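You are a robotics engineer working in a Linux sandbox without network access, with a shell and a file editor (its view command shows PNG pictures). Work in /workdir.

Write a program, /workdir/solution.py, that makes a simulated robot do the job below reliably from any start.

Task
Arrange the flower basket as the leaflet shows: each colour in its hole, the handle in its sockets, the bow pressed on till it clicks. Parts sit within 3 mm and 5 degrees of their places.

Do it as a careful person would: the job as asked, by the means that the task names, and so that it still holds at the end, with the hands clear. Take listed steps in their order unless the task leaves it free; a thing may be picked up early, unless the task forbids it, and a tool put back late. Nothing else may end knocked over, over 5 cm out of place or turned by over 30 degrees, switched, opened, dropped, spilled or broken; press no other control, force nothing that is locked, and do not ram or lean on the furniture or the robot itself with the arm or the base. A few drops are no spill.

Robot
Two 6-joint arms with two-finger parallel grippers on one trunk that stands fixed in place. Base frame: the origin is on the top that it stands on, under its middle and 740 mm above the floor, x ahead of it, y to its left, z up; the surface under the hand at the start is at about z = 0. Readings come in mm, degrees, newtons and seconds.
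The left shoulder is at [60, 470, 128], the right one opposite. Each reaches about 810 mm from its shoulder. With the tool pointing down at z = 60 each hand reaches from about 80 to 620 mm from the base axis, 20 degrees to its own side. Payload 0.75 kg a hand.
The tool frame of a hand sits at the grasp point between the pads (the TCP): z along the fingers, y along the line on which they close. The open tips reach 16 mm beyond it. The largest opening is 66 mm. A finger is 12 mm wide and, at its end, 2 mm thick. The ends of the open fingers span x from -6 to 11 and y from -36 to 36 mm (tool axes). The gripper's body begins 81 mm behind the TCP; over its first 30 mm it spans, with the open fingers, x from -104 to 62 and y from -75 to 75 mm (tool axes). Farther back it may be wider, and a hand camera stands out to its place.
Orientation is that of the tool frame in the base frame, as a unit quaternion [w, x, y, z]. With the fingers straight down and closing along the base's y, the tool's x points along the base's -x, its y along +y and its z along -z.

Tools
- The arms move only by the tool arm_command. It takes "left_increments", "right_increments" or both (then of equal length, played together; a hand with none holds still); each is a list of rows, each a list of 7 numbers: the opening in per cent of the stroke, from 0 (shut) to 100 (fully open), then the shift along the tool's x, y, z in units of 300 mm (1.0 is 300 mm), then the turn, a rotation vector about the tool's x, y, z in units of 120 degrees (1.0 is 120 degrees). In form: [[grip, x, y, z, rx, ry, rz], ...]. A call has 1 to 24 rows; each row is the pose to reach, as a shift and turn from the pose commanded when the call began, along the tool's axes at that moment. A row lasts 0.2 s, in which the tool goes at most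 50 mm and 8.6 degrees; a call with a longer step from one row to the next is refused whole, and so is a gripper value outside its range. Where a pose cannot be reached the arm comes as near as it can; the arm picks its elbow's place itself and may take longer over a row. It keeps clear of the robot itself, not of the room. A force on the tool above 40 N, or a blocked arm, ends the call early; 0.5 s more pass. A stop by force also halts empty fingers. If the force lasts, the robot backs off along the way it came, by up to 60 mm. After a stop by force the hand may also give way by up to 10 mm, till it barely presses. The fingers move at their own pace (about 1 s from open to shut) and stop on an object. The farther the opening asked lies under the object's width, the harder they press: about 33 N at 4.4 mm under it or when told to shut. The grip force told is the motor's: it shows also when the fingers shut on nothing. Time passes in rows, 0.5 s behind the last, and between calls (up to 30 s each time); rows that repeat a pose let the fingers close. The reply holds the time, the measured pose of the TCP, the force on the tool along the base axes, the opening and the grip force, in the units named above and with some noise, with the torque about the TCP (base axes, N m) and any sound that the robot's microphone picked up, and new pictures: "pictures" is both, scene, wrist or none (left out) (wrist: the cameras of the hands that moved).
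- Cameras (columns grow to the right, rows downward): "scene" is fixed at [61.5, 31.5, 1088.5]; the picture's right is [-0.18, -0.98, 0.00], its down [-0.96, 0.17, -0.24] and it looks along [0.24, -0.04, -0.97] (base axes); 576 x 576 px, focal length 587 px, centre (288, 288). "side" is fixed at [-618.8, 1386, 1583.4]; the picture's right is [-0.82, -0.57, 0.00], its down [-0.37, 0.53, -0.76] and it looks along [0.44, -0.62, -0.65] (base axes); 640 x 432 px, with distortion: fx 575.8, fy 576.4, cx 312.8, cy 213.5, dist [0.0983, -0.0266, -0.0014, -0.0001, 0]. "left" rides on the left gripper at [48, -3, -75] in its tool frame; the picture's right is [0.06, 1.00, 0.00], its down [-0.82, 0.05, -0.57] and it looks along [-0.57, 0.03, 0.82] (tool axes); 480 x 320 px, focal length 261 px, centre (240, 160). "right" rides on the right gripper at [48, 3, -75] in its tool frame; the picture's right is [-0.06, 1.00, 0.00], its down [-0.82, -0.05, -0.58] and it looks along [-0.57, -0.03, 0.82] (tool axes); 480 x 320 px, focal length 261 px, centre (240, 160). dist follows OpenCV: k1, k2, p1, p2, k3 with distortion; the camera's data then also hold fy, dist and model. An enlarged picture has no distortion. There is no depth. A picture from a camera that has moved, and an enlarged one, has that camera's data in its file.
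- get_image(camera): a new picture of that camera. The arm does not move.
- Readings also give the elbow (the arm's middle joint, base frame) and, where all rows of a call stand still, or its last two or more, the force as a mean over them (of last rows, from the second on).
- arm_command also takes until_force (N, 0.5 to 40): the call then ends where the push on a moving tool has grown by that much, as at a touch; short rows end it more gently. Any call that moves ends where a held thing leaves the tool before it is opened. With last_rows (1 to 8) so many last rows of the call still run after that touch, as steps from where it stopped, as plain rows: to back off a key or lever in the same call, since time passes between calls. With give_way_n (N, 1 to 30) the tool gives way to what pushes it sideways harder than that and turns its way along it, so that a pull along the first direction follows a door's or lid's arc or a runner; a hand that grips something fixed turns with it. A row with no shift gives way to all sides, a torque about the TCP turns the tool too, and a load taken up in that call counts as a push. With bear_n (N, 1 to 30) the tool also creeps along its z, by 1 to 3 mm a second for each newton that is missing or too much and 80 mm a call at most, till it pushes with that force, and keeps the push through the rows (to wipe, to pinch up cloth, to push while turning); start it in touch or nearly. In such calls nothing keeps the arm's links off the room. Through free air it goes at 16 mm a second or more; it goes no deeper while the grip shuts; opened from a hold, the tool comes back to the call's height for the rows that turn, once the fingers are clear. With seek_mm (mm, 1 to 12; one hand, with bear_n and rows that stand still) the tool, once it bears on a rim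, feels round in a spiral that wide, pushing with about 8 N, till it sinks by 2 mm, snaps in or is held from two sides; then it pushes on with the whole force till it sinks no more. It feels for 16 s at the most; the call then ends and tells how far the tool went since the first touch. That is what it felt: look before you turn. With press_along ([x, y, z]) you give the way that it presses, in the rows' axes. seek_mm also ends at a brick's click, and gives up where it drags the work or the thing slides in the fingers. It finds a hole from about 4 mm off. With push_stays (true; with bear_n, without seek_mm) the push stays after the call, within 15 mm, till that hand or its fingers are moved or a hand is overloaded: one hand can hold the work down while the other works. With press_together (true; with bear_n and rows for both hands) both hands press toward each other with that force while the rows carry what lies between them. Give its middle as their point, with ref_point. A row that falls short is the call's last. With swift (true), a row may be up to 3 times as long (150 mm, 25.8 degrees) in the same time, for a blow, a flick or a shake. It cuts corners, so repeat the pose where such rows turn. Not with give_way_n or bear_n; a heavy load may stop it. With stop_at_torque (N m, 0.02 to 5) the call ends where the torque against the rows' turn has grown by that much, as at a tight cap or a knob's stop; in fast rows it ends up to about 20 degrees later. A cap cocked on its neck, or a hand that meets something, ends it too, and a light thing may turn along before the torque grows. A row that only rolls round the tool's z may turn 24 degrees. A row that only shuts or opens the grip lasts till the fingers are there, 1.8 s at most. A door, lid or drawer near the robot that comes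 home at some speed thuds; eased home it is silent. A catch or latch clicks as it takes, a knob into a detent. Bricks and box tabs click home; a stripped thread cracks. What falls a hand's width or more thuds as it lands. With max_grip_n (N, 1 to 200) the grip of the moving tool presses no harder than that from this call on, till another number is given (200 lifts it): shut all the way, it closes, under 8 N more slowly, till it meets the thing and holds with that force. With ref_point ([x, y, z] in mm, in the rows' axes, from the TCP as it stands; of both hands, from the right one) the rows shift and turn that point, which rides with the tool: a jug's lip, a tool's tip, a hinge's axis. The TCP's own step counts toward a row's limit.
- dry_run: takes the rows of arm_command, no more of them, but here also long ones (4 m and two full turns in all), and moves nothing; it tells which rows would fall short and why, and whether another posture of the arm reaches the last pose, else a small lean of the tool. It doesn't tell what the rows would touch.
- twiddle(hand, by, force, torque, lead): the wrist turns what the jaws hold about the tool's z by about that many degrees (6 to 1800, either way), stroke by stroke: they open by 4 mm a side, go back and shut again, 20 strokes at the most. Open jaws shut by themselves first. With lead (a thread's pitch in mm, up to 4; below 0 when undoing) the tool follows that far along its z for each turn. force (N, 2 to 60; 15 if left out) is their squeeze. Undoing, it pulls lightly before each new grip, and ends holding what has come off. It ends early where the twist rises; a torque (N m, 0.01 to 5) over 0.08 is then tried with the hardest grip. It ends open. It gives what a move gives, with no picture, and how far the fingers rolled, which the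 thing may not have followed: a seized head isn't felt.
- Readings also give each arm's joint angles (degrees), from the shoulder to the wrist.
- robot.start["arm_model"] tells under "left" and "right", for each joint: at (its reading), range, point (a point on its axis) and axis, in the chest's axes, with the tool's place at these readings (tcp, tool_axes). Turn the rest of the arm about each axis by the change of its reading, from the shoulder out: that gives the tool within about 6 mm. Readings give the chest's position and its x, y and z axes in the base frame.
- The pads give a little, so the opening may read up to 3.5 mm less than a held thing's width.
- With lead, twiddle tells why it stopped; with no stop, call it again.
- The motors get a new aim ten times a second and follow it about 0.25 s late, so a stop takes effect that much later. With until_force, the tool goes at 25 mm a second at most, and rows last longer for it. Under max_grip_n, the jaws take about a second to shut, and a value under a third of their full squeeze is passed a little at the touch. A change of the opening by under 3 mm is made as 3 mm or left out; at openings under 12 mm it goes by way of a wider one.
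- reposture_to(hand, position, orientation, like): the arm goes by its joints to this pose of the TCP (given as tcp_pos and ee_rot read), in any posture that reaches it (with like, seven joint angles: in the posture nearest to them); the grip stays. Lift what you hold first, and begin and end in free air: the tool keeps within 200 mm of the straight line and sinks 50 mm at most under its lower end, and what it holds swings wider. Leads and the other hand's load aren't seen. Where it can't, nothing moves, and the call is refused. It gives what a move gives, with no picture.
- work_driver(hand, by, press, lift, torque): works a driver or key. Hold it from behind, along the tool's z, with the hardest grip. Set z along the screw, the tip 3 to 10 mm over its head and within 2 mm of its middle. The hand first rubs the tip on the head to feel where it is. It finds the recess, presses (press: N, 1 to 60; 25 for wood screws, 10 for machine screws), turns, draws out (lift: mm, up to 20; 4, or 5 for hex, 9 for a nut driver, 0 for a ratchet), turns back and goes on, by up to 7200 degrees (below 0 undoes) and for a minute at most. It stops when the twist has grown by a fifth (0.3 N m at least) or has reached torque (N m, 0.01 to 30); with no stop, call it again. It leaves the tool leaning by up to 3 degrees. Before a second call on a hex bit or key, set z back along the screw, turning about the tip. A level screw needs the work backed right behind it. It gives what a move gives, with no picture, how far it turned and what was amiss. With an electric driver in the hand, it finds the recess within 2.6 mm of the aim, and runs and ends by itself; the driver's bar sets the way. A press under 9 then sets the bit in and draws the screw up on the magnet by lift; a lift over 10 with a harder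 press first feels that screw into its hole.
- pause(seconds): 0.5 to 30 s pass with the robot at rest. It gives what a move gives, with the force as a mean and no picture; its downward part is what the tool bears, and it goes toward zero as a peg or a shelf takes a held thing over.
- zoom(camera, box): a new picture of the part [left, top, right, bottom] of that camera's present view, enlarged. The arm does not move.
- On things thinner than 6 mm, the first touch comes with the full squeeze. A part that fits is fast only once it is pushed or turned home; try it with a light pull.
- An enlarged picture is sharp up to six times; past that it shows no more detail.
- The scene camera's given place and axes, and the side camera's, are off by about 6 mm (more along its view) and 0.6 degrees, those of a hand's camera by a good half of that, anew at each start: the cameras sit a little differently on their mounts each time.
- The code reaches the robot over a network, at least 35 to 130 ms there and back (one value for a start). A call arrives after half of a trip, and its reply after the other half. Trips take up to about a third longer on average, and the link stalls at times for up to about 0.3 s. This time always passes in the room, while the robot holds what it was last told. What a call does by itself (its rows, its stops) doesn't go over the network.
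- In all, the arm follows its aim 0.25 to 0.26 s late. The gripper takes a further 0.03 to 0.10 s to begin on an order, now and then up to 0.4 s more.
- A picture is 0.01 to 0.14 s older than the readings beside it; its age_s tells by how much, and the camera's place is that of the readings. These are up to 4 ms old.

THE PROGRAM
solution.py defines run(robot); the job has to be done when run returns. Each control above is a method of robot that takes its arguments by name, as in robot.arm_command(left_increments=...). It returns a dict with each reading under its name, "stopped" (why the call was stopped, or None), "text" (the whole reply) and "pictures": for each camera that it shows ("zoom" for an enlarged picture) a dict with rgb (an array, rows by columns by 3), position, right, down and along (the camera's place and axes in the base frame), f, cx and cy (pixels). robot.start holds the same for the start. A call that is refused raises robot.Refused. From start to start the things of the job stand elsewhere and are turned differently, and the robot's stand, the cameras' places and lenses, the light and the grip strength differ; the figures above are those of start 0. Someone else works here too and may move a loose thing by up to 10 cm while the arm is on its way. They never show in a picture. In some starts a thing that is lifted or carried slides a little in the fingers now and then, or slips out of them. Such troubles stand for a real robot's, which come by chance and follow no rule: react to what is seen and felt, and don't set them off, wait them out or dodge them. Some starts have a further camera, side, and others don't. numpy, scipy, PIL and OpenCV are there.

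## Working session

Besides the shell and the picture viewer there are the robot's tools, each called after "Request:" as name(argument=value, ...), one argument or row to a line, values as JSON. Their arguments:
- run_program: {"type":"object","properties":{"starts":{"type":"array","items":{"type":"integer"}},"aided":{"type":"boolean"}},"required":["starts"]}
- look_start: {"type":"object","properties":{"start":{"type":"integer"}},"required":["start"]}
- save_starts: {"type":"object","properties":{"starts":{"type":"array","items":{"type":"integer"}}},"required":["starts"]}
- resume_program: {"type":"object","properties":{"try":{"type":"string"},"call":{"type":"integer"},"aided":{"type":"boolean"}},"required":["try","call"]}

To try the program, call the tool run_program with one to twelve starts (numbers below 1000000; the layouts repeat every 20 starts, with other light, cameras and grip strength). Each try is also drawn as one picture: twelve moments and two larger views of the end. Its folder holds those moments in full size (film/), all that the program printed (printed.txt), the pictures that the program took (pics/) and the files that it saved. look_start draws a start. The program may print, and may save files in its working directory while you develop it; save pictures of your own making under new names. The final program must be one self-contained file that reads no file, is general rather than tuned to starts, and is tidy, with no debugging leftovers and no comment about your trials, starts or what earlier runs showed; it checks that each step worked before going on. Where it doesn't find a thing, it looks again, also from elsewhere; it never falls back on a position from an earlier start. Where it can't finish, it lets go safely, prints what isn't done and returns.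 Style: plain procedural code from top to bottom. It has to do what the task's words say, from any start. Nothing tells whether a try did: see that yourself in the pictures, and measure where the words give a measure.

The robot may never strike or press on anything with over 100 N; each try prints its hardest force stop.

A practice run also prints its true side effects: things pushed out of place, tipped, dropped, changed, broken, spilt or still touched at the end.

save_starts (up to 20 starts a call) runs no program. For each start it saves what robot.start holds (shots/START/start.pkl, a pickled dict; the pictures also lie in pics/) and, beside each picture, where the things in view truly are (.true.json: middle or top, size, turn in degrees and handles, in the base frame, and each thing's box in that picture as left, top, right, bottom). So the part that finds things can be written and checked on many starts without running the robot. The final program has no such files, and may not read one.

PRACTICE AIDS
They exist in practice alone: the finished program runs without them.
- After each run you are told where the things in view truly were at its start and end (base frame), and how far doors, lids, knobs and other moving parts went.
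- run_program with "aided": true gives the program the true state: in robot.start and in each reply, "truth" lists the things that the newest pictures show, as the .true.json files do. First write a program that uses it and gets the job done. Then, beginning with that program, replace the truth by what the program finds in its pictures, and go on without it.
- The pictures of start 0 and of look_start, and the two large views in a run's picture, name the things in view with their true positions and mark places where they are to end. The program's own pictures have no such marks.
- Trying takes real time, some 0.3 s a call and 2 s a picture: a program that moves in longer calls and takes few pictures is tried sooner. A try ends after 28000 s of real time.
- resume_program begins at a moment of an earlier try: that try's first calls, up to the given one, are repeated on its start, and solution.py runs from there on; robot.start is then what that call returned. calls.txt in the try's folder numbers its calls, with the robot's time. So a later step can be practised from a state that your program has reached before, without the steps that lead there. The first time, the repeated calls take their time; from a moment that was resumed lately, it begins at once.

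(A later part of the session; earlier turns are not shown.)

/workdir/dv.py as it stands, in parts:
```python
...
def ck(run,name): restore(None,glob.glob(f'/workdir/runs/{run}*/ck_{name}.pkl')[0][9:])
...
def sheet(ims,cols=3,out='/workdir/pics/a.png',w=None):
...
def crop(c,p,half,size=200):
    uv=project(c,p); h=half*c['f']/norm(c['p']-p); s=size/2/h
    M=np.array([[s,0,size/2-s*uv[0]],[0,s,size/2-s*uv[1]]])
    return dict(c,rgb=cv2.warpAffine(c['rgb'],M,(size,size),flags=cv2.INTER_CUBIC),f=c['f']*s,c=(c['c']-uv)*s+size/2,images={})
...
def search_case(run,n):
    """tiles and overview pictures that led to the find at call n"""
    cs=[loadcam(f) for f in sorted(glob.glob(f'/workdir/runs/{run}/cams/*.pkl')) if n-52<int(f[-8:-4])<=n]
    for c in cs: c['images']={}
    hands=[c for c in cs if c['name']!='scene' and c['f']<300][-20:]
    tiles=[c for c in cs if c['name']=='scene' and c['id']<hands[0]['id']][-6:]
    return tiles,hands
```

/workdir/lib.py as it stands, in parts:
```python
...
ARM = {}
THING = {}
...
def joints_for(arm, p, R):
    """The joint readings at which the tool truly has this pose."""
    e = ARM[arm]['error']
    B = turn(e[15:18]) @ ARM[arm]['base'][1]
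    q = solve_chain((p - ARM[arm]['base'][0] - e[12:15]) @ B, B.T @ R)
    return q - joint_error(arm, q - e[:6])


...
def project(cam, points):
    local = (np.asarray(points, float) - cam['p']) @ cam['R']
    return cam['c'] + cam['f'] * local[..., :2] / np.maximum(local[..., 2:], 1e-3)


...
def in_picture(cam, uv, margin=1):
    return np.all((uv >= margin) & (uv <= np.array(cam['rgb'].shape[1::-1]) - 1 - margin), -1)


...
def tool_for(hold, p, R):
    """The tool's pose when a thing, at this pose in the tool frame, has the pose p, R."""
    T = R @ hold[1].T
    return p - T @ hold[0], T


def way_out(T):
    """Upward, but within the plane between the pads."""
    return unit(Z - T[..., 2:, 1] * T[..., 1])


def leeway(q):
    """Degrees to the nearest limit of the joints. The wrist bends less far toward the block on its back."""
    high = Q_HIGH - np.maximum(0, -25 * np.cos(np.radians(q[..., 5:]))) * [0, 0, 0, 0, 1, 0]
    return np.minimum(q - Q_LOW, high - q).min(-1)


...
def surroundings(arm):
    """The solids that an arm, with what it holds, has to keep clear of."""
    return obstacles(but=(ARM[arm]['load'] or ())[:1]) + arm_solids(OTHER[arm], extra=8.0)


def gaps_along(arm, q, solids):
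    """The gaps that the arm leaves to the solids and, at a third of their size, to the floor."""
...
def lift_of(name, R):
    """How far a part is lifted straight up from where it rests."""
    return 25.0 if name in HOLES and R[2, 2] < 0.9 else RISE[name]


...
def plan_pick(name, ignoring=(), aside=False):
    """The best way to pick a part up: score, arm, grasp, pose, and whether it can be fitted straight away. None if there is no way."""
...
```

```bash
cd /workdir && grep -A40 "DROP blue" runs/033_start1/log.txt | cut -c1-230 | head -60; echo ------; grep -A30 "DROP orange" runs/033_start3/log.txt | cut -c1-230 | head -40; echo -----; grep -A25 "DROP green" runs/033_start13/log.txt | cut -c1-230 | head -30; cat dv.py
```

```text
[466 656s] DROP blue [  51.81 -309.55  210.65]
[467 658s] text: heard: thud, thud
[467 658s] TROUBLE the blue slipped out of the fingers
[467 658s] travel right 16 1
[474 660s] missing blue False
[474 660s] travel left 16 1
[476 664s] travel left 16 1
[478 667s] travel left 16 1
[480 669s] travel left 16 1
[482 672s] travel left 16 1
[484 677s] travel left 16 1
[486 679s] travel left 16 1
[488 682s] travel left 16 1
[490 686s] travel left 16 1
[492 689s] travel left 16 1
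[494 692s] travel left 16 2
[497 699s] travel left 16 2
[499 704s] travel left 16 1
[500 708s] travel right 16 1
[502 711s] travel right 16 1
[504 714s] travel right 16 1
[506 716s] travel right 16 1
[508 719s] travel right 16 1
[510 724s] travel right 16 1
[512 726s] travel right 16 1
[514 729s] travel right 16 1
[516 733s] travel right 16 1
[518 736s] travel right 16 1
[520 739s] travel right 16 2
[523 746s] travel right 16 2
[526 754s] travel right 16 1
[527 758s] find blue 0.54 [  29.97 -292.43   17.57] [-0.77 -0.21 -0.61]
[528 758s] TRUE yellow ([397.0, -334.0, 14.0], -7.0, 81) [  50.4 -362.7   17.7] 81
[529 758s] TRUE blue ([394.0, -282.0, 33.0], -108.0, 128) [  30.  -292.4   17.6] 127
[529 758s] CHECKPOINT yellow real 1183s
[530 758s] travel right 16 1
[533 767s] refit yellow score 0.83 shares [0.96 0.93] p [  50.26 -362.4    18.08] z [-0.07 -0.98  0.17] moved [-0.18  0.27  0.38] 0.52
[533 767s] sits yellow [  65.82 -378.72  -78.74] [79.91 -6.02  0.2 ]
[533 767s] plan yellow -4.53 right [2.5 0.  8. ] [-0.57 -0.   -0.82] True
[534 770s] travel right 16 2
[539 778s] refit yellow score 0.89 shares [0.95 0.95 0.89] p [  50.1  -362.41   17.75] z [-0.08 -0.98  0.16] moved [-0.16 -0.01 -0.33] 0.28
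------
[1265 1996s] DROP orange [  77.3  -165.47  151.97]
[1266 2002s] TROUBLE the orange slipped out of the fingers
[1266 2002s] travel right 16 1
[1273 2006s] missing orange False
[1273 2006s] travel left 16 1
[1275 2011s] travel left 16 1
[1277 2014s] travel left 16 1
[1279 2016s] travel left 16 1
[1281 2019s] travel left 16 1
[1283 2024s] travel left 16 1
[1285 2026s] travel left 16 1
[1287 2030s] travel left 16 1
[1289 2034s] travel left 16 1
[1291 2037s] travel left 16 1
[1293 2040s] travel left 16 1
[1296 2047s] travel left 16 1
[1298 2050s] travel left 16 1
[1300 2057s] travel right 16 1
[1302 2060s] travel right 16 1
[1304 2063s] travel right 16 1
[1306 2065s] travel right 16 1
[1308 2068s] travel right 16 1
[1310 2073s] travel right 16 1
[1312 2076s] travel right 16 1
[1314 2079s] travel right 16 1
[1316 2083s] travel right 16 1
[1318 2086s] travel right 16 1
[1320 2089s] travel right 16 2
[1322 2094s] travel right 16 2
[1324 2098s] travel right 16 1
[1325 2102s] find orange 0.43 [  18.52 -103.63   19.51] [-0.82  0.52 -0.25]
-----
[1324 1911s] DROP green [ 10.47 501.51 260.06]
[1325 1912s] text: heard: thud
[1325 1912s] TROUBLE the green slipped out of the fingers
[1331 1912s] missing green False
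[1331 1912s] travel left 16 1
[1333 1917s] travel left 16 1
[1335 1919s] travel left 16 1
[1337 1922s] travel left 16 1
[1339 1924s] travel left 16 1
[1341 1929s] travel left 16 1
[1343 1932s] travel left 16 1
[1345 1935s] travel left 16 1
[1347 1939s] travel left 16 1
[1349 1942s] travel left 16 1
[1351 1945s] travel left 16 1
[1353 1948s] travel left 16 2
[1355 1951s] travel left 16 1
[1356 1955s] travel right 16 1
[1358 1958s] travel right 16 1
[1360 1961s] travel right 16 1
[1362 1963s] travel right 16 1
[1364 1966s] travel right 16 1
[1366 1971s] travel right 16 1
[1368 1973s] travel right 16 1
[1370 1977s] travel right 16 1
[1372 1981s] travel right 16 1
from lib import *
import glob, json
from PIL import Image
def loadcam(f):
    c=pickle.load(open(f,'rb')); c['rgb']=np.ascontiguousarray(cv2.imdecode(c['rgb'],1)[...,::-1]); return c
def cam_of(run,n): return loadcam(glob.glob(f'/workdir/runs/{run}*/cams/%04d.pkl'%n)[0])
def cams(run): return [loadcam(f) for f in sorted(glob.glob(f'/workdir/runs/{run}*/cams/*.pkl'))]
def ck(run,name): restore(None,glob.glob(f'/workdir/runs/{run}*/ck_{name}.pkl')[0][9:])
def scaled(c,s):
    return dict(c,rgb=cv2.resize(c['rgb'],None,fx=s,fy=s,interpolation=cv2.INTER_CUBIC if s>1 else cv2.INTER_AREA),f=c['f']*s,c=(c['c']+.5)*s-.5)
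def dots(c,P,col=(255,0,0),r=2):
    for u in np.reshape(project(c,P),(-1,2)):
        if abs(u).max()<5000: cv2.circle(c['rgb'],(int(u[0]*16),int(u[1]*16)),int(r*16),col,-1,cv2.LINE_AA,4)
    return c
def poly(c,P,col=(255,0,0),closed=False):
    cv2.polylines(c['rgb'],[np.clip(project(c,P)*16,-1e6,1e6).astype(np.int32)],closed,col,1,cv2.LINE_AA,4); return c
def label(im,t):
    cv2.putText(im,str(t),(3,14),0,.5,(0,0,0),3);cv2.putText(im,str(t),(3,14),0,.5,(255,255,0),1); return im
def sheet(ims,cols=3,out='/workdir/pics/a.png',w=None):
    ims=[label(i['rgb'].copy(),'%s %s'%(i.get('id',''),i.get('tag',''))) if isinstance(i,dict) else i for i in ims]
    if w: ims=[cv2.resize(i,(w,int(i.shape[0]*w/i.shape[1])),interpolation=cv2.INTER_AREA) for i in ims]
    w=max(i.shape[1] for i in ims); rows=[]
    for k in range(0,len(ims),cols):
        h=max(i.shape[0] for i in ims[k:k+cols]); R=np.zeros((h,w*cols,3),np.uint8)
        for j,i in enumerate(ims[k:k+cols]): R[:i.shape[0],j*w:j*w+i.shape[1]]=i
        rows.append(R)
    Image.fromarray(np.vstack(rows)).save(out)
def rect(c,o,u,v,ur,vr,s=4,grid=10):
    U,V=np.meshgrid(np.arange(ur[0],ur[1],1/s),np.arange(vr[0],vr[1],1/s))
    P=o+U[...,None]*u+V[...,None]*v
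    uv=project(c,P).astype(np.float32)
    im=cv2.remap(c['rgb'],uv,None,cv2.INTER_CUBIC)
    if grid:
        ov=im.copy()
        for a in range(int(np.ceil(ur[0]/grid))*grid,int(ur[1]),grid):
            x=int(round((a-ur[0])*s)); cv2.line(ov,(x,0),(x,im.shape[0]),(255,0,0) if a==0 else (0,200,255),1)
            if a%(2*grid)==0: cv2.putText(im,str(a),(x+1,10),0,.35,(255,0,255),1); cv2.putText(ov,str(a),(x+1,10),0,.35,(255,0,255),1)
        for a in range(int(np.ceil(vr[0]/grid))*grid,int(vr[1]),grid):
            y=int(round((a-vr[0])*s)); cv2.line(ov,(0,y),(im.shape[1],y),(255,0,0) if a==0 else (0,200,255),1)
            if a%(2*grid)==0: cv2.putText(im,str(a),(0,y-1),0,.35,(255,0,255),1); cv2.putText(ov,str(a),(0,y-1),0,.35,(255,0,255),1)
        im=cv2.addWeighted(im,.6,ov,.4,0)
    return im
def base_run(s): return '012_start%d/'%s if s in (1,4,5,10,17) else ('010' if s<10 else '011')+'_start%d/'%s
def load_start(s):
    STATE.clear(); r=base_run(s); restore(None,'runs/'+r+'ck_cal.pkl')
    cs=[loadcam(f) for f in sorted(glob.glob('/workdir/runs/'+r+'cams/*.pkl'))]
    out=[]
    for c in cs:
        if c['name']=='scene': out.append(dict(c,p=STATE['scene']['p'],R=STATE['scene']['R']))
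        elif c['f']<300: out.append(dict(c,**{k:v for k,v in hand_camera(c['name'],c['q']).items() if k in('p','R','tool')}))
    return out
def truth_of(s):
    T={}
    for f in glob.glob(f'/workdir/shots/{s}/pics/*.true.json'):
        for t in json.load(open(f))['things']: T[t['name']]=t
    o=np.array(T['grey parts board']['centre'])*[1,1,0]
    out={}
    for n,t in T.items():
        k=n.split()[0] if 'bunch' in n else n.split()[-1]
        out[k]=dict(c=np.array(t['centre'])-o,yaw=t['yaw'],tilt=t['tilt'],L=t['size'][2])
        if 'bunch' in n:
            a=np.radians(t['yaw']-90); b=np.radians(t['tilt']); up=np.array([np.sin(b)*np.cos(a),np.sin(b)*np.sin(a),np.cos(b)])
            if (s,k) in ((1,'red'),(7,'pink'),(14,'pink')): up[:2]*=-1
            if (s,k)==(15,'pink'): up=unit([.6,.02,-.8])
            if (s,k)==(15,'yellow'): up=unit([.52,-.1,-.85])
            out[k].update(up=up,head=out[k]['c']+up*(t['size'][2]/2-12.5))
    return out
def load_scene(s):
    cs=load_start(s)
    for c in cs: c['arms']={a:park_joints(a) for a in ARMS}
    THING.clear()
    if 'neutral' in STATE and 'grey' not in STATE: return cs
    STATE['neutral']={'scene':tints(STATE['grey'])+[.08,.02]}
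    for a in ARMS:
        B=[]
        for c in cs:
            if c['name']==a:
                uv,w=grid_points(c,0); B.append(sample(cv2.medianBlur(c['rgb'],9),uv[sample(finger_mask(c),uv)==0]) if len(uv) else np.zeros((0,3)))
        STATE['neutral'][a]=np.median(tints(np.vstack(B)),0)+[.08,.02]
    THING.clear()
    return cs
def draw(c,name,p,R,col=(255,0,255),r=1):
    for colour,_,pts in SHAPE[name]['outline']:
        P,N,ok=silhouette(pts,(c['p']-p)@R); dots(c,p+P[ok]@R.T,col,r)
    return c
def crop(c,p,half,size=200):
    uv=project(c,p); h=half*c['f']/norm(c['p']-p); s=size/2/h
    M=np.array([[s,0,size/2-s*uv[0]],[0,s,size/2-s*uv[1]]])
    return dict(c,rgb=cv2.warpAffine(c['rgb'],M,(size,size),flags=cv2.INTER_CUBIC),f=c['f']*s,c=(c['c']-uv)*s+size/2,images={})
def set_truth(s):
    T=truth_of(s); THING.clear()
    for a in ARMS: ARM[a]['q']=park_joints(a); ARM[a]['width']=66
    for n in HOLES: THING[n]={'p':T[n]['head'],'R':tool_axes(T[n]['up'],[.1,.9,0])}
    Rz=lambda t:about(2,t['yaw']-90.)
    THING['block']={'p':T['block']['c']+18*Z,'R':Rz(T['block'])}
    THING['bow']={'p':T['bow']['c']-(8-2*(T['bow']['tilt']>5))*Z,'R':Rz(T['bow'])}
    THING['basket']={'p':LINER_Z*Z,'R':np.eye(3)}
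    THING['handle']={'p':STAND+LEG*Z,'R':np.eye(3)}
    l=T.get('leaflet'); THING['leaflet']={'p':(l['c']-[95,0,0])*[1,1,0],'R':about(2,l['yaw']+90.)} if l else {'p':np.array([175.,0,0]),'R':np.eye(3)}
    for n in THING: THING[n].update(fitted=n=='basket',views=[],fallen=False)
    return T
ORDER=['block',*HOLES,'handle','bow']
def show(run,first=0,last=9999,cols=4,w=400,zoomed=False,ids=None):
    ims=[]
    for f in sorted(glob.glob(f'/workdir/runs/{run}*/cams/*.pkl')):
        n=int(f[-8:-4])
        if (n in ids) if ids else first<=n<=last:
            c=loadcam(f)
            if zoomed and c['f']<300: continue
            g=f.replace('/cams/','/fits/')
            if os.path.exists(g):
                for name,p,R,cp in pickle.load(open(g,'rb')): draw(dict(c,p=cp),name,p,R,r=1.0)
            ims.append(c)
    sheet(ims,cols,w=w)
def moves(run):
    out=[]
    with open(glob.glob(f'/workdir/runs/{run}*/moves.pkl')[0],'rb') as f:
        while True:
            try: out.append(pickle.load(f))
            except EOFError: return out
def drop_case(run,k):
    ck(run,'drop%d'%k)
    l=[x for x in open(glob.glob(f'/workdir/runs/{run}/log.txt')[0]) if 'LANDED %d'%k in x][0]
    n=int(l[1:].split()[0]); t=eval(l[l.index('(['):]); name=l.split()[4]; s=int(run.split('start')[1])%20
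    o=np.array({2:[295,5,0],12:[295,5,0],6:[345,-45,0],16:[345,-45,0],19:[345,-95,0]}.get(s,[345,5,0]))
    cs=[c for c in (loadcam(f) for f in sorted(glob.glob(f'/workdir/runs/{run}/cams/*.pkl')) if n-7<int(f[-8:-4])<=DEV['n']) if c['tag']=='drop%d'%k]
    for c in cs: c['images']={}
    return name,(np.array(t[0])-o,t[1],t[2]),cs[:6],[replaced(c) for c in cs[7:]]
def search_case(run,n):
    """tiles and overview pictures that led to the find at call n"""
    cs=[loadcam(f) for f in sorted(glob.glob(f'/workdir/runs/{run}/cams/*.pkl')) if n-52<int(f[-8:-4])<=n]
    for c in cs: c['images']={}
    hands=[c for c in cs if c['name']!='scene' and c['f']<300][-20:]
    tiles=[c for c in cs if c['name']=='scene' and c['id']<hands[0]['id']][-6:]
    return tiles,hands
```

```bash
cd /workdir && grep -A200 "DROP blue" runs/033_start1/log.txt | grep -v "travel .* 16 \|TRUE" | cut -c1-200 | sed -n 22,60p; echo; grep -A200 "DROP orange" runs/033_start3/log.txt | grep -v "travel .* 16 " | cut -c1-200 | head -30; ls runs/033_start1/*.pkl runs/033_start19/*.pkl runs/033_start3/*.pkl | xargs -n1 basename | tr '\n' ' '
```

```text
[567 813s] shifts [0. 0. 0.] [-0.2 -0.2 -0.4] [0.1 0.1 0.1] [0.6  0.34 0.25]
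[567 813s] load yellow shares [0.   1.   0.89] in hand [4.48 0.06 8.19] change [0.7  0.48 1.14] [ 0.16  0.16 -0.12]
[567 813s] miss [-0.33 -0.07 31.97]
[573 819s] home_in 0 [ 0.12 -0.36  0.62] [-0.63 -0.3  -0.28]
[576 819s] anchor block [0.42 1.   0.98] [-0.02 -0.05 -0.04] [-0.   -0.    0.04]
[576 819s] shifts [0. 0. 0.] [-0.  0.  0.] [0.1 0.1 0.1] [0.6  0.29 0.24]
[576 819s] load yellow shares [0.   0.97 0.83] in hand [ 4.11 -0.51  7.55] change [-0.37 -0.57 -0.63] [-0.43 -0.15  0.31]
[576 819s] miss [ 0.11 -0.2  22.41]
[576 819s] CHECKPOINT yellow_in real 1269s
[582 824s] home_in 0 [ 0.22 -0.35  1.06] [-0.69  0.26  0.13]
[582 824s] down [ 0.22 -0.34  3.06] [0.7 1.4 2. ]
[588 829s] refit yellow score 0.57 shares [0.   0.94 0.88] p [-17.43  16.85  97.  ] z [-0.04 -0.    1.  ] moved [-2.46  0.29 -2.82] 2.34
[588 829s] sits yellow [-1.97  0.68  0.24] [-0.2  -2.02 -0.01]
[598 844s] CHECKPOINT blue real 1309s
[602 849s] refit blue score 0.59 shares [0.98 0.92] p [  30.64 -292.26   18.23] z [-0.76 -0.2  -0.61] moved [0.67 0.18 0.66] 0.5
[602 849s] sits blue [  46.12 -276.43  -78.4 ] [  33.05 -123.13   -0.41]
[602 849s] plan blue -19.15 right [21.19 -0.   23.  ] [ 0.87 -0.    0.5 ] False
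[603 883s] TROUBLE the right arm found no free way
[611 911s] CHECKPOINT blue real 1434s
[615 916s] refit blue score 0.6 shares [0.97 0.92] p [  30.3  -292.23   17.84] z [-0.77 -0.2  -0.61] moved [-0.34  0.02 -0.39] 0.09
[615 916s] sits blue [  45.78 -276.41  -78.79] [  32.85 -123.11   -0.41]
[615 916s] plan blue -19.1 right [21.19 -0.   23.  ] [ 0.87 -0.    0.5 ] False
[616 950s] TROUBLE the right arm found no free way
[624 977s] CHECKPOINT blue real 1550s
[628 982s] refit blue score 0.59 shares [0.97 0.91] p [  30.5  -292.21   18.27] z [-0.76 -0.2  -0.61] moved [0.2  0.03 0.43] 0.1
[628 982s] sits blue [  45.98 -276.38  -78.36] [  32.97 -123.17   -0.41]
[628 982s] plan blue -19.21 right [21.19 -0.   23.  ] [ 0.87 -0.    0.5 ] False
[629 1016s] TROUBLE the right arm found no free way
[637 1041s] CHECKPOINT blue real 1664s
[641 1046s] refit blue score 0.59 shares [0.98 0.92] p [  30.52 -292.31   18.22] z [-0.77 -0.2  -0.61] moved [ 0.02 -0.1  -0.05] 0.13
[641 1046s] sits blue [  46.   -276.48  -78.41] [  33.07 -123.02   -0.41]
[641 1046s] plan blue -19.16 right [21.19 -0.   23.  ] [ 0.87 -0.    0.5 ] False
[642 1080s] TROUBLE the right arm found no free way
[650 1111s] CHECKPOINT blue real 1817s
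[654 1117s] refit blue score 0.59 shares [0.97 0.92] p [  30.67 -292.17   18.56] z [-0.76 -0.2  -0.61] moved [0.15 0.14 0.33] 0.14
[654 1117s] sits blue [  46.15 -276.34  -78.07] [  33.   -123.18   -0.41]
[654 1117s] plan blue -19.24 right [21.19 -0.   23.  ] [ 0.87 -0.    0.5 ] False
[655 1150s] TROUBLE the right arm found no free way
[663 1184s] CHECKPOINT blue real 1961s

[1265 1996s] DROP orange [  77.3  -165.47  151.97]
[1266 2002s] TROUBLE the orange slipped out of the fingers
[1273 2006s] missing orange False
[1325 2102s] find orange 0.43 [  18.52 -103.63   19.51] [-0.82  0.52 -0.25]
[1326 2102s] TRUE green ([434.0, -90.0, 14.0], -22.0, 84) [  71.8 -128.6   17.3] 84
[1327 2102s] TRUE orange ([395.0, -118.0, 29.0], -119.0, 105) [  18.5 -103.6   19.5] 104
[1327 2102s] CHECKPOINT green real 2803s
[1331 2133s] refit green score 0.75 shares [1.   0.99] p [  71.72 -128.68   17.19] z [-0.46 -0.88  0.11] moved [-0.13 -0.04 -0.14] 0.18
[1331 2133s] sits green [  56.25 -112.6  -107.56] [ 74.2  -38.92   0.04]
[1331 2133s] plan green -15.62 right [23.68 -0.    8.85] [ 0.98 -0.   -0.17] False
[1337 2153s] refit green score 0.8 shares [0.99 0.99 0.99] p [  71.93 -128.67   17.3 ] z [-0.46 -0.88  0.11] moved [0.21 0.01 0.11] 0.07
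[1343 2159s] home_in 0 [0.25 0.27 1.22] [-0.11  0.17  0.18]
[1344 2160s] width 6.5
[1347 2163s] load green shares [0.99] in hand [23.75  0.03  9.35] change [ 0.1  -0.01 -0.01] [ 0.   -0.52  0.02]
[1347 2163s] lay green [-115.   -130.     18.72] [-0.99  0.    0.11]
[1352 2178s] home_in 0 [-0.14 -0.42 -0.65] [-0.5   0.28  0.18]
[1360 2193s] refit green score 0.49 shares [0.99 0.5 ] p [-114.46 -130.09   17.3 ] z [-0.99  0.    0.11] moved [ 0.67  0.37 -0.86] 0.34
[1360 2193s] plan green -5.42 right [2.5 0.  8. ] [-0.71 -0.   -0.71] True
[1365 2202s] refit green score 0.64 shares [1.   0.99 0.67] p [-115.08 -130.     17.69] z [-0.99  0.    0.11] moved [-0.63  0.09  0.39] 0.09
[1371 2207s] home_in 0 [ 0.44 -0.63  0.87] [-0.95 -0.02  0.07]
[1372 2209s] width 19.8
[1375 2212s] load green shares [0.97] in hand [ 2.56 -0.6   8.58] change [0.64 0.4  0.51] [ 0.46  0.06 -0.46]
[1375 2212s] bring green -1.56
[1381 2228s] CHECKPOINT green_over real 2935s
[1384 2228s] anchor block [1.   0.58 0.86] [ 0.18 -0.18  0.1 ] [-0.    0.   -0.18]
[1384 2228s] shifts [ 0.  -0.2 -0. ] [0. 0. 0.] [ 0.   0.6 -0.3] [0.52 0.6  0.26]
[1384 2228s] load green shares [0.   0.93 0.97] in hand [ 2.48 -0.4   8.06] change [-0.08  0.2  -0.53] [ 0.3   0.28 -0.3 ]
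[1384 2228s] miss [-0.68  0.   41.26]
[1389 2234s] home_in 1 [-0.63  0.54 -0.54] [-0.18  0.02  0.01]
[1392 2234s] anchor block [1.   0.9  0.79] [ 0.09 -0.04  0.16] [-0.    0.   -0.05]
ck_block.pkl ck_block_in.pkl ck_block_over.pkl ck_blue.pkl ck_blue2.pkl ck_blue3.pkl ck_blue4.pkl ck_blue5.pkl ck_blue6.pkl ck_green.pkl ck_green2.pkl ck_green_in.pkl ck_green_over.pkl ck_orange.pkl ck_orange2.pkl ck_orange_in.pkl ck_orange_over.pkl ck_pink.pkl ck_pink2.pkl ck_pink_in.pkl ck_pink_over.pkl ck_purple.pkl ck_purple2.pkl ck_purple_in.pkl ck_purple_over.pkl ck_red.pkl ck_red2.pkl ck_red_in.pkl ck_red_over.pkl ck_white.pkl ck_white2.pkl ck_yellow.pkl ck_yellow2.pkl ck_yellow3.pkl ck_yellow_in.pkl ck_yellow_over.pkl moves.pkl ck_block.pkl ck_block_in.pkl ck_block_over.pkl ck_blue.pkl ck_blue2.pkl ck_blue_in.pkl ck_blue_over.pkl ck_green.pkl ck_green2.pkl ck_green3.pkl ck_green_in.pkl ck_green_over.pkl ck_green_over2.pkl ck_orange.pkl ck_orange2.pkl ck_pink.pkl ck_pink2.pkl ck_pink_in.pkl ck_pink_over.pkl ck_purple.pkl ck_purple_in.pkl ck_purple_over.pkl ck_red.pkl ck_red2.pkl ck_red_in.pkl ck_red_over.pkl ck_white.pkl ck_white2.pkl ck_yellow.pkl ck_yellow2.pkl ck_yellow3.pkl ck_yellow_in.pkl ck_yellow_over.pkl moves.pkl ck_block.pkl ck_block_in.pkl ck_block_over.pkl ck_blue.pkl ck_blue2.pkl ck_blue_in.pkl ck_blue_over.pkl ck_green.pkl ck_green2.pkl ck_green3.pkl ck_green_in.pkl ck_green_over.pkl ck_orange.pkl ck_orange2.pkl ck_orange3.pkl ck_orange4.pkl ck_orange5.pkl ck_orange6.pkl ck_pink.pkl ck_pink2.pkl ck_pink_in.pkl ck_pink_over.pkl ck_purple.pkl ck_purple2.pkl ck_red.pkl ck_red2.pkl ck_red3.pkl ck_red_in.pkl ck_red_over.pkl ck_white.pkl ck_white2.pkl ck_white_in.pkl ck_white_over.pkl ck_yellow.pkl ck_yellow2.pkl ck_yellow_in.pkl ck_yellow_over.pkl moves.pkl 
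```

```bash
cd /workdir && cat src/p1_motion.py; sed -n 1,60p src/p0_base.py
```

```text
# ---------------------------------------------------------------- moving

STROKE = 66.0
SAG = np.array([0, 0.165, 0.2, 0.6, 0.2, 0])
FRICTION = np.array([0.3, 0.42, 0.5, 0.22, 0.15, 0.3])
COMPLIANCE = np.array([1.4, 0.3, 0.42, 5.0, 2.0, 5.0])
FRICTION_BY_LOAD = np.array([0, 0.05, 0, 0, 0, 0])


def call(name, **arguments):
    reply = getattr(STATE['robot'], name)(**arguments)
    take_readings(reply)
    return reply


def take_readings(reply):
    for arm in ARMS:
        if reply.get(arm + '_tcp_pos') is not None:
            ARM[arm].update(q=read_joints(arm, reply), width=reply[arm + '_grip_width'],
                            force=np.array(reply[arm + '_force']))


def start_arms(robot):
    STATE.update(robot=robot, clicked=False, handled=set(), guessed={})
    start = robot.start
    for arm in ARMS:
        shoulder = np.array(start['arm_model'][arm]['point'][1]) + [0, 0, round(start['chest position'][2])]
        R = from_quat(start[arm + '_ee_rot'])
        cam = camera(start['pictures'][arm])
        ARM[arm] = {'shoulder': shoulder, 'base': (shoulder, np.eye(3)), 'error': np.zeros(len(ERROR_SIZE)),
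                    'mount': (R.T @ (cam['p'] - start[arm + '_tcp_pos']), R.T @ cam['R']), 'lens': (cam['f'], cam['c']),
                    'views': [], 'slack': np.zeros((2, 6)), 'opening': STROKE, 'load': None, 'way_back': None, 'blocked': [],
                    'clicked': False}
    take_readings(start)


def friction(q):
    return FRICTION + FRICTION_BY_LOAD * abs(weight_torque(q))


def lead(arm, q, way):
    """How far the soft joints' command must lie beyond q for them to arrive there, moving that way."""
    slack = ARM[arm]['slack']
    learnt = slack[0] * (1 - way) / 2 + slack[1] * (1 + way) / 2
    return -SAG * weight_torque(q) + way * friction(q) + learnt


def reset_aim(arm, q=None):
    """Gives the arm an absolute command, so that its commanded pose is known."""
    q = ARM[arm]['q'] if q is None else q
    aim = q + lead(arm, q, 0)
    p, R = chain(aim)[:2]
    call('reposture_to', hand=arm, position=(p + ARM[arm]['shoulder']).tolist(), orientation=to_quat(R))
    ARM[arm].update(aim=aim, aim_lost=False, pull=np.zeros(6))


def send(arm, aims, **options):
    """Plays commanded joint angles as rows. True if nothing stopped them."""
    state = ARM[arm]
    for first in range(0, len(aims), 24):
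        part = np.array(aims[first:first + 24])
        p0, R0 = chain(state['aim'])[:2]
        p, R = chain(part)[:2]
        grip = np.full((len(part), 1), 100 * state['opening'] / STROKE)
        rows = np.hstack([grip, (p - p0) @ R0 / 300, turn_of(R0.T @ R) / 120])
        reply = call('arm_command', **{arm + '_increments': rows.tolist()}, **options)
        state['clicked'] |= any('snap' in text or 'click' in text for text in reply['text'].splitlines() if 'heard' in text)
        for aim in part:
            state.update(aim=aim, pull=np.clip(state['pull'] + (aim - state['aim']) / friction(aim), -1, 1))
        stopped = reply['stopped'] or 'out of reach' in reply['text']
        if 'left the tool' in reply['text']:
            call('pause', seconds=1.5)
        if stopped:
            state.update(aim=state['q'] + lead(arm, state['q'], 0), aim_lost=True, pull=np.zeros(6))
        if state['load'] and state['width'] < 0.5 * state['held_width']:
            name, state['load'] = state['load'][0], None
            del THING[name]
            raise Trouble('the ' + name + ' slipped out of the fingers')
        if stopped:
            return False
    return True


def follow(arm, path, learn=True):
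    """Follows joint readings, one a row, making up for sag and friction."""
    state = ARM[arm]
    path = np.vstack([state['q'], path])
    index = np.arange(1, len(path))
    span = path[np.minimum(index + 1, len(path) - 1)] - path[np.maximum(index - 2, 0)]
    way = np.tanh(span / 0.04)
    aims = [state['aim']]
    for aim in path[1:] + lead(arm, path[1:], way):
        (p0, p1), (R0, R1) = chain([aims[-1], aim])[:2]
        steps = int(max(norm(p1 - p0) / 46, norm(turn_of(R0.T @ R1)) / 8.2, abs(aim - aims[-1]).max() / 12)) + 1
        aims += list(np.linspace(aims[-1], aim, steps + 1)[1:])
    if not send(arm, aims[1:]):
        state['blocked'] += [state['q'] + 0.5 * unit(path[-1] - state['q'])] * (not state['way_back'])
        raise Trouble('the ' + arm + ' arm was stopped on its way')
    if learn:
        miss = np.clip(path[-1] - state['q'], -0.4, 0.4) * 0.35 * (abs(way[-1]) > 0.7)
        state['slack'] = np.clip(state['slack'] + miss * [way[-1] < 0, way[-1] > 0], -0.6, 0.6)


def eased(count):
    """Fractions of a way in count full steps, with shorter ones at its end."""
    steps = np.ones(int(np.ceil(count)) or 1)
    if count > 1.5:
        steps = np.r_[0.6, steps[1:], 0.45, 0.2]
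    return np.cumsum(steps) / steps.sum()


def line(arm, p, R, step, learn=True):
    """Moves the tool along a straight line, by step millimetres a row."""
    p0, R0 = pose(arm)
    spin = turn_of(R0.T @ R)
    t = eased(max(norm(p - p0) / step, norm(spin) / 5))[:, None]
    path = joints_for(arm, p0 + t * (p - p0), R0 @ turn(t * spin))
    if np.any(path < Q_LOW - 6) or np.any(path > Q_HIGH + 6):
        raise Trouble('a straight move lies out of reach')
    follow(arm, path, learn)


def nudge(arm, points, shifts, spin, lever):
    """A small step that shifts these points, which ride with the tool, and turns the tool; a degree counts as lever millimetres.

    A joint that turns back has to cross its dead zone, which is inexact, so such joints are spared where possible.
    """
    state = ARM[arm]
    tool, T, P, A = true_chain(arm, state['q'])
    weights = np.array([1, 1, 0.7]) / np.sqrt(len(points))
    M = np.vstack([np.radians(np.cross(A, tool + T @ point - P)).T * weights[:, None] for point in points] + [lever * A.T])
    b = np.r_[(shifts * weights).ravel(), lever * spin]
    choices = []
    for used in map(np.array, itertools.product((0.0, 1.0), repeat=6)):
        step = used * np.linalg.solve((M * used).T @ (M * used) + 0.1 * np.eye(6), (M * used).T @ b)
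        crossing = used * (np.sign(step) - state['pull'])
        cost = norm(M @ step - b) ** 2 + 0.1 * step @ step + norm(0.05 * crossing * norm(M.T)) ** 2
        choices.append((cost, step + 0.8 * crossing * friction(state['q'])))
    step = min(choices, key=lambda choice: choice[0])[1]
    if not send(arm, [state['aim'] + step / max(1, abs(step).max() / 2.5)]):
        raise Trouble('the ' + arm + ' arm was stopped on its way')


def home_in(arm, p, R, points, way, step, within=None):
    """Comes down the way to a pose in small steps, then, if within is given, brings the points that near their places."""
    steps, lever = None, max(0.7, norm(points).max() / 100)
    for count in itertools.count():
        tool, T = pose(arm)
        miss, spin = tool + points @ T.T - p - points @ R.T, turn_of(R @ T.T)
        height = miss.mean(0) @ way
        steps = steps or max(1, int(height / step + 0.7))
        error = max(norm(miss * [1, 1, 0.5]).max(), norm(spin) * lever / 2)
        if count >= steps and (not within or count >= steps + 5 or error < within * (1 + 0.12 * (count - steps))):
            note('home_in', count - steps, miss.ravel(), -spin)
            return
        down = np.clip(height / max(steps - count, 1.3 if within else 1), -step, 1.3 * step)
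        nudge(arm, points, 0.65 * (height * way - miss) - down * way, 0.55 * spin, lever)


def press(arm, point, travel):
    """Pushes straight down with this point of the tool, ever harder, till a click is heard or the point has sunk this far."""
    state = ARM[arm]
    tool, T, P, A = true_chain(arm, state['q'])
    per_newton = COMPLIANCE * np.cross(A, P - tool - T @ point)[:, 2] / 1000
    rest, first = state['aim'], state['force'][2]
    for force in range(4, 50, 3):
        if state['clicked'] or tool[2] - pose(arm)[0][2] > travel or state['force'][2] > min(first + 30, 34):
            break
        if not send(arm, [rest + force * per_newton]):
            return
        note('press', force, pose(arm)[0] - tool, turn_of(pose(arm)[1] @ T.T), state['force'], state['width'])
    send(arm, np.linspace(state['aim'], rest, 7)[1:])


def set_opening(arm, width, **options):
    ARM[arm]['opening'] = float(np.clip(width, 0, STROKE))
    send(arm, [ARM[arm]['aim']], **options)


def sweep(arm, waypoints, gaps_at=None):
    """Moves by the joints through the waypoints, slowly where the gaps to other things are small."""
    corners = np.vstack([ARM[arm]['q'], waypoints])
    dense = np.vstack([np.linspace(a, b, 50) for a, b in zip(corners, corners[1:])])
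    p, R = chain(dense)[:2]
    cost = np.maximum(norm(np.diff(p, axis=0)) / 36, norm(turn_of(np.swapaxes(R[:-1], 1, 2) @ R[1:])) / 7)
    cost = np.maximum(cost, abs(np.diff(dense, axis=0)).max(1) / 9)
    if gaps_at:
        cost /= np.clip(gaps_at(dense[1:]) / 28, 0.15, 1)
    cost = np.r_[0, np.cumsum(cost + 1e-9)]
    t = eased(cost[-1]) * cost[-1]
    follow(arm, np.column_stack([np.interp(t, cost, column) for column in dense.T]))


"""Arranges the flower basket as its leaflet shows.

All places are in the board frame: millimetres from the middle of the parts board, at table height.
The grid printed on the board calibrates the scene camera and both arms.
"""
import itertools

import cv2
import numpy as np
from scipy.sparse.csgraph import dijkstra
from scipy.spatial import ConvexHull
from scipy.spatial.transform import Rotation

ARMS = ('left', 'right')
SIDE = {'left': 1, 'right': -1}
OTHER = {'left': 'right', 'right': 'left'}
X, Y, Z = np.eye(3)
BOARD_Z = 6.0
BOARD_HALF = (150.0, 400.0)

STATE = {}
ARM = {}
THING = {}


class Trouble(Exception):
    """A step did not work."""


# ---------------------------------------------------------------- geometry

def unit(v):
    v = np.asarray(v, float)
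    return v / np.maximum(np.linalg.norm(v, axis=-1, keepdims=True), 1e-9)


def norm(v):
    return np.linalg.norm(v, axis=-1)


def turn(v):
    """Rotation matrix of a rotation vector in degrees."""
    return Rotation.from_rotvec(np.radians(v)).as_matrix()


def turn_of(R):
    return np.degrees(Rotation.from_matrix(R).as_rotvec())


def about(axis, deg):
    """Rotation matrices about the x (0), y (1) or z (2) axis."""
    c, s = np.cos(np.radians(deg)), np.sin(np.radians(deg))
    R = np.zeros(np.shape(deg) + (3, 3))
    i, j = (axis + 1) % 3, (axis + 2) % 3
    R[..., axis, axis] = 1
    R[..., i, i] = R[..., j, j] = c
    R[..., j, i], R[..., i, j] = s, -s
    return R
```

```bash
cd /workdir && grep -A400 "DROP orange" runs/033_start3/log.txt | grep -v "travel .* 16 " | grep "orange\|TROUBLE" | cut -c1-200 | head -20
cat > t51.py <<'EOF'
from dv import *
ck('033_start1/','blue3')
name='blue'
plan=plan_pick(name)
s,arm,grip,at,ready=plan
P,T=tool_for((grip['p'],grip['R']),*at)
way,rise=way_out(T),lift_of(name,at[1])
print(P,T,way,rise)
ARM[arm]['opening']=grip['opening'];ARM[arm]['width']=grip['opening']
for r in (0,10,rise,rise+8,50,70,100):
    q=joints_for(arm,P+r*way,T)
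    print(r,q.round(0),leeway(q).round(1),gaps_along(arm,q[None],surroundings(arm)))
for n,t in THING.items(): print(n,t['p'].round(0),t['fitted'])
EOF
python3 t51.py
```

```text
[1265 1996s] DROP orange [  77.3  -165.47  151.97]
[1266 2002s] TROUBLE the orange slipped out of the fingers
[1273 2006s] missing orange False
[1325 2102s] find orange 0.43 [  18.52 -103.63   19.51] [-0.82  0.52 -0.25]
[1327 2102s] TRUE orange ([395.0, -118.0, 29.0], -119.0, 105) [  18.5 -103.6   19.5] 104
[1428 2266s] missing orange True
[1480 2362s] find orange 0.2 [-38.35 -74.78  65.13] [ 0.06 -0.92  0.39]
[1481 2362s] TRUE orange ([390.0, -123.0, 31.0], -128.0, 109) -
[1481 2362s] CHECKPOINT orange real 3136s
[1481 2362s] TROUBLE the orange was not found
[1487 2362s] missing orange False
[1539 2482s] find orange 0.19 [ 15.58 102.69  51.64] [-0.28  0.94 -0.2 ]
[1540 2482s] TRUE orange ([390.0, -123.0, 31.0], -128.0, 109) -
[1540 2482s] CHECKPOINT orange real 3266s
[1540 2482s] TROUBLE the orange was not found
[1546 2482s] missing orange False
[1598 2601s] find orange 0.18 [ 18.59 100.85  48.34] [-0.23  0.94 -0.24]
[1599 2601s] TRUE orange ([390.0, -123.0, 31.0], -128.0, 109) -
[1599 2601s] CHECKPOINT orange real 3396s
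[1599 2601s] TROUBLE the orange was not foundTraceback (most recent call last):
  File "/workdir/t51.py", line 2, in <module>
    ck('033_start1/','blue3')
    ~~^^^^^^^^^^^^^^^^^^^^^^^
  File "/workdir/dv.py", line 8, in ck
    def ck(run,name): restore(None,glob.glob(f'/workdir/runs/{run}*/ck_{name}.pkl')[0][9:])
                                   ~~~~~~~~~~~~~~~~~~~~~~~~~~~~~~~~~~~~~~~~~~~~~~~~^^^
IndexError: list index out of range
```

```bash
cd /workdir && sed -i "s#033_start1/#033_start1#" t51.py && sed -i "s#def ck(run,name): restore(None,glob.glob(f'/workdir/runs/{run}\*/ck_{name}.pkl')\[0\]\[9:\])#def ck(run,name): restore(None,sorted(glob.glob(f'/workdir/runs/{run}*/ck_{name}.pkl'),key=len)[0][9:])#" dv.py && python3 t51.py
cat > t52.py <<'EOF'
from dv import *
ck('033_start3','orange2')
tiles,hands=search_case('033_start3',1480)
p=np.array([15,-106,22.])
ims=[]
for c in tiles+hands:
    if in_picture(c,project(c,p),5): ims.append(dict(crop(c,p,70,260),tag=c['name']))
sheet(ims,6)
EOF
python3 t52.py
```

```text
[  47.31 -286.06   43.34] [[-0.98 -0.15  0.16]
 [-0.17  0.98 -0.11]
 [-0.14 -0.14 -0.98]] [-0.02  0.14  0.99] 25.0
0 [ 35.  13. 111. -15.  54.  36.] 40.2 [[4.25 6.2 ]]
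10 [ 35.  12. 111. -14.  56.  35.] 42.0 [[5.7 9.5]]
25.0 [ 36.  11. 109. -14.  59.  35.] 44.7 [[ 6.05 14.45]]
33.0 [ 36.  10. 108. -14.  60.  35.] 46.2 [[ 1.89 17.1 ]]
50 [ 36.   9. 106. -14.  63.  34.] 49.3 [[-2.07 22.71]]
70 [ 37.   8. 104. -13.  67.  34.] 52.1 [[ 6.45 29.31]]
100 [ 37.   6. 100. -13.  72.  33.] 46.6 [[26.21 30.  ]]
leaflet [180.  17.   0.] False
basket [ 1. -0. 44.] True
block [ 1.  0. 63.] True
pink [135. 204.  17.] False
white [ 77. 220.  98.] False
purple [  76. -275.   99.] False
green [ 73. 329.  99.] False
orange [  76. -165.   98.] False
handle [ -35. -250.  170.] False
bow [ -94. -278.    6.] False
red [-14.  49.  97.] True
yellow [-17.  17.  97.] True
blue [  30. -292.   18.] False
```

View /workdir/pics/a.png

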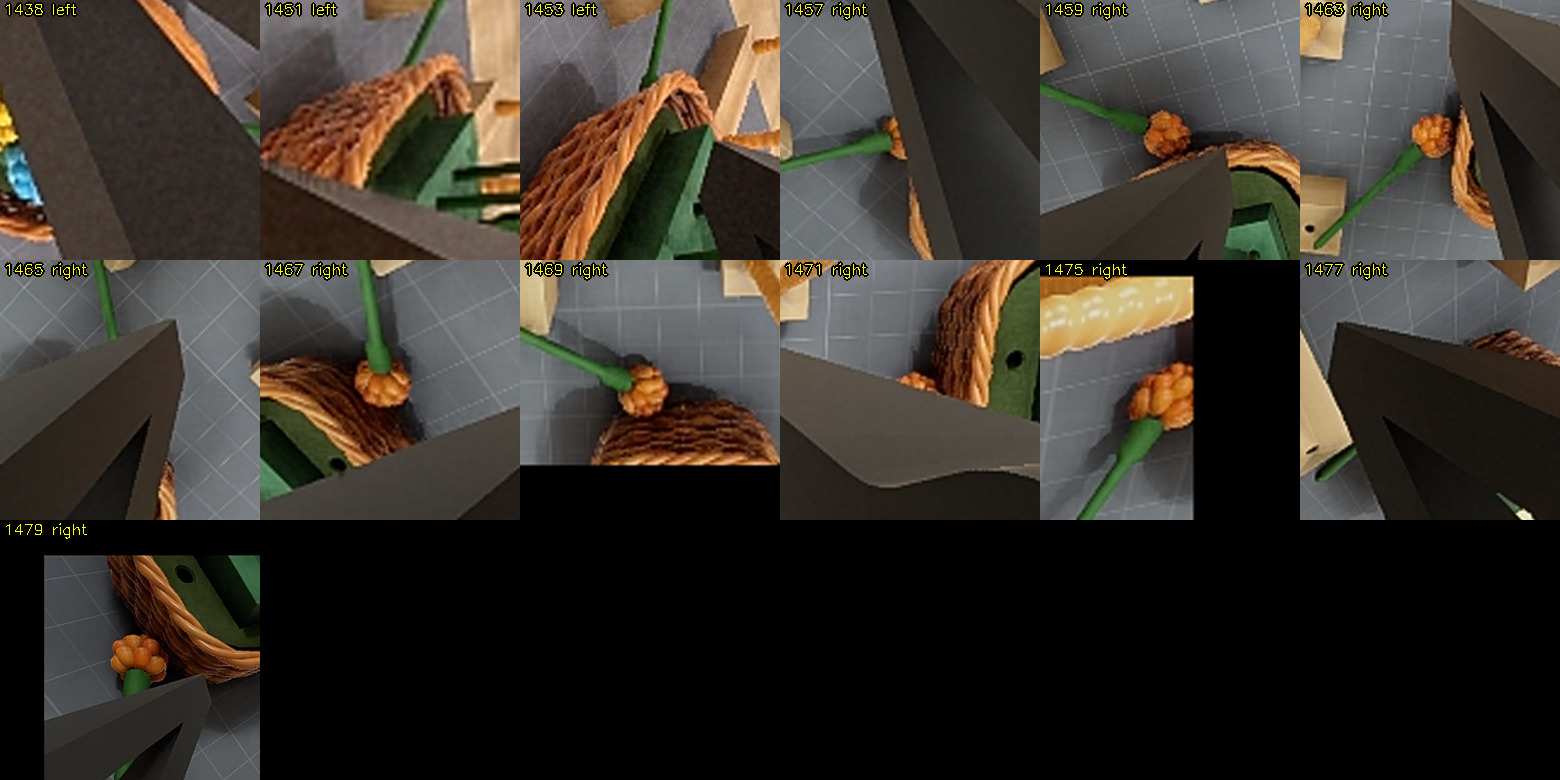

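```bash
cd /workdir && cat ed.py && grep -n "FURTHER_VIEWS" -A2 src/p3_camera.py | head -20; grep -n "def park_joints" -A6 src/*.py; grep -n "def arm_spheres" -A28 src/p2_shapes.py; grep -n "def clearance" -A22 src/p2_shapes.py;  grep -n "def obstacles" -A16 src/p2_shapes.py
```

```text
def sub(path, old, new, count=1):
    path='/workdir/src/'+[f for f in __import__("os").listdir('/workdir/src') if f.startswith(path)][0]
    s=open(path).read()
    assert old in s, (path, old[:60])
    open(path,'w').write(s.replace(old,new,count))
def between(path, a, b, new):
    path='/workdir/src/'+[f for f in __import__("os").listdir('/workdir/src') if f.startswith(path)][0]
    s=open(path).read(); i=s.index(a); j=s.index(b,i) if b else len(s)
    open(path,'w').write(s[:i]+new+s[j:])
378:FURTHER_VIEWS = [(-30, 250, 235, -45, -20), (-70, 130, 225, -80, -5), (-50, 60, 225, -60, 15), (-80, 150, 225, -10, -10),
379-                 (0, 200, 235, -140, -15), (30, 300, 240, -160, 0), (0, 320, 240, -90, -25), (-20, 260, 235, 0, -20),
380-                 (-20, 230, 235, 60, -10), (-50, 330, 240, 10, 0)]
--
389:        for x, y, z, heading, lean in CORNER_VIEWS[attempt:] + FURTHER_VIEWS:
390-            q = joints_for(arm, np.array([x, s * y, z]), pointing(s * heading, lean))
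391-            if within_limits(q) and bool(state['views']) != ((x, y, z, heading, lean) in CORNER_VIEWS):
src/p3_camera.py:413:def park_joints(arm):
src/p3_camera.py-414-    return PARK * [SIDE[arm], 1, 1, 1, 1, 1]
src/p3_camera.py-415-
src/p3_camera.py-416-
src/p3_camera.py-417-def clear_the_view():
src/p3_camera.py-418-    """Lifts both hands and swings them out beside the board."""
src/p3_camera.py-419-    for arm in ARMS:
175:def arm_spheres(arm, q, opening, load=None):
176-    """Middles and radii of spheres that cover the arm, and what it holds, at each of the joint readings."""
177-    fingers = finger_points(opening).reshape(-1, 3)
178-    spheres = [np.column_stack([fingers, 0 * fingers[:, 0]]), GRIPPER_BODY]
179-    if load:
180-        spheres.append(as_spheres(placed(SHAPE[load[0]]['solids'], load[1], load[2])))
181-    spheres = np.vstack(spheres)
182-    p, R, P, A = true_chain(arm, np.atleast_2d(q))
183-    shoulder, elbow, wrist = P[:, 0], P[:, 2], P[:, 3]
184-    knee = elbow - 0.04 * (elbow - shoulder) - 0.19 * np.cross(A[:, 1], elbow - shoulder)
185-    links = [knee + t * (shoulder - knee) for t in (0, 0.15, 0.3)] + [elbow + t * (wrist - elbow) for t in np.arange(0, 0.9, 0.14)]
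186-    middles = np.concatenate([p[:, None] + spheres[:, :3] @ np.swapaxes(R, 1, 2), np.stack(links, 1)], 1)
187-    return middles, np.r_[spheres[:, 3], np.full(len(links), 42.0)]
188-
189-
190-def arm_solids(arm, q=None, extra=0.0):
191-    p, R, P, _ = true_chain(arm, ARM[arm]['q'] if q is None else q)
192-    hand = [box([-5, 0, -90], [28, 72, 13], radius=5), rod([-80, 0, -116], [-90, 0, -112], 30), rod([-80, 0, -120], [48, 0, -86], 15),
193-            rod([0, 0, -120], [0, 0, -200], 42)]
194-    for y in (ARM[arm]['width'] / 2, -ARM[arm]['width'] / 2):
195-        out = np.sign(y)
196-        hand += [rod([3, y + out, 13], [2, y + 5 * out, -2], 4.5), rod([2, y + 6 * out, -6], [0, y + 12 * out, -25], 10),
197-                 box([0, y + 18 * out, -52], [16, 1, 16], radius=11)]
198-    solids = placed(hand, p, R) + [rod(P[0], P[2], 40), rod(P[2], P[3], 38)]
199-    return [(middle, axes, half, radius + extra) for middle, axes, half, radius in solids]
200-
201-
202-def obstacles(but=()):
203-    """The solids of the fixtures and of all things, without the floor and the arms."""
214:def clearance(middles, radii, solids, enough=30.0):
215-    """The least gap between each set of spheres and the solids, if it is under enough."""
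216-    gaps = np.full(len(middles), enough)
217-    if not len(middles):
218-        return gaps
219-    radii = np.broadcast_to(radii, middles.shape[1:2])
220-    low, high = middles.min(0) - radii[:, None], middles.max(0) + radii[:, None]
221-    for middle, R, half, radius in solids:
222-        size = abs(R) @ half + radius + enough
223-        near = np.all((high > middle - size) & (low < middle + size), 1)
224-        if near.any():
225-            beyond = abs((middles[:, near] - middle) @ R) - half
226-            gap = np.sqrt((np.maximum(beyond, 0) ** 2).sum(-1)) + np.minimum(beyond.max(-1), 0) - radii[near]
227-            gaps = np.minimum(gaps, gap.min(1) - radius)
228-    return gaps
229-
230-
231-def in_sight(eyes, points, solids):
232-    """The gap that each line from an eye to a point leaves to the solids; its last few millimetres do not count."""
233-    eyes, points = np.broadcast_arrays(np.atleast_2d(eyes), np.atleast_2d(points))
234-    steps = 3 + np.arange(1, 44) ** 1.55
235-    way = unit(eyes - points)[:, None] * np.minimum(steps, norm(eyes - points)[:, None] - 25)[..., None]
236-    return clearance(points[:, None] + way, 0.0, solids, 10.0)
202:def obstacles(but=()):
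203-    """The solids of the fixtures and of all things, without the floor and the arms."""
204-    solids = RACKS + WALLS + [rod(STATE['pole'], STATE['pole'] + 1000 * Z, 28), rod(STATE['pole'], STATE['pole'] + 30 * Z, 58)]
205-    for arm in ARMS:
206-        foot = ARM[arm]['base'][0] * [1, 1, 0]
207-        solids += [rod(foot, foot + 100 * Z, 112), box(foot, [70, 70, 0], radius=80)]
208-    for name in THING:
209-        if name not in but:
210-            solids += placed(SHAPE[name]['solids'], *where(name))
211-    return solids
212-
213-
214-def clearance(middles, radii, solids, enough=30.0):
215-    """The least gap between each set of spheres and the solids, if it is under enough."""
216-    gaps = np.full(len(middles), enough)
217-    if not len(middles):
218-        return gaps
```

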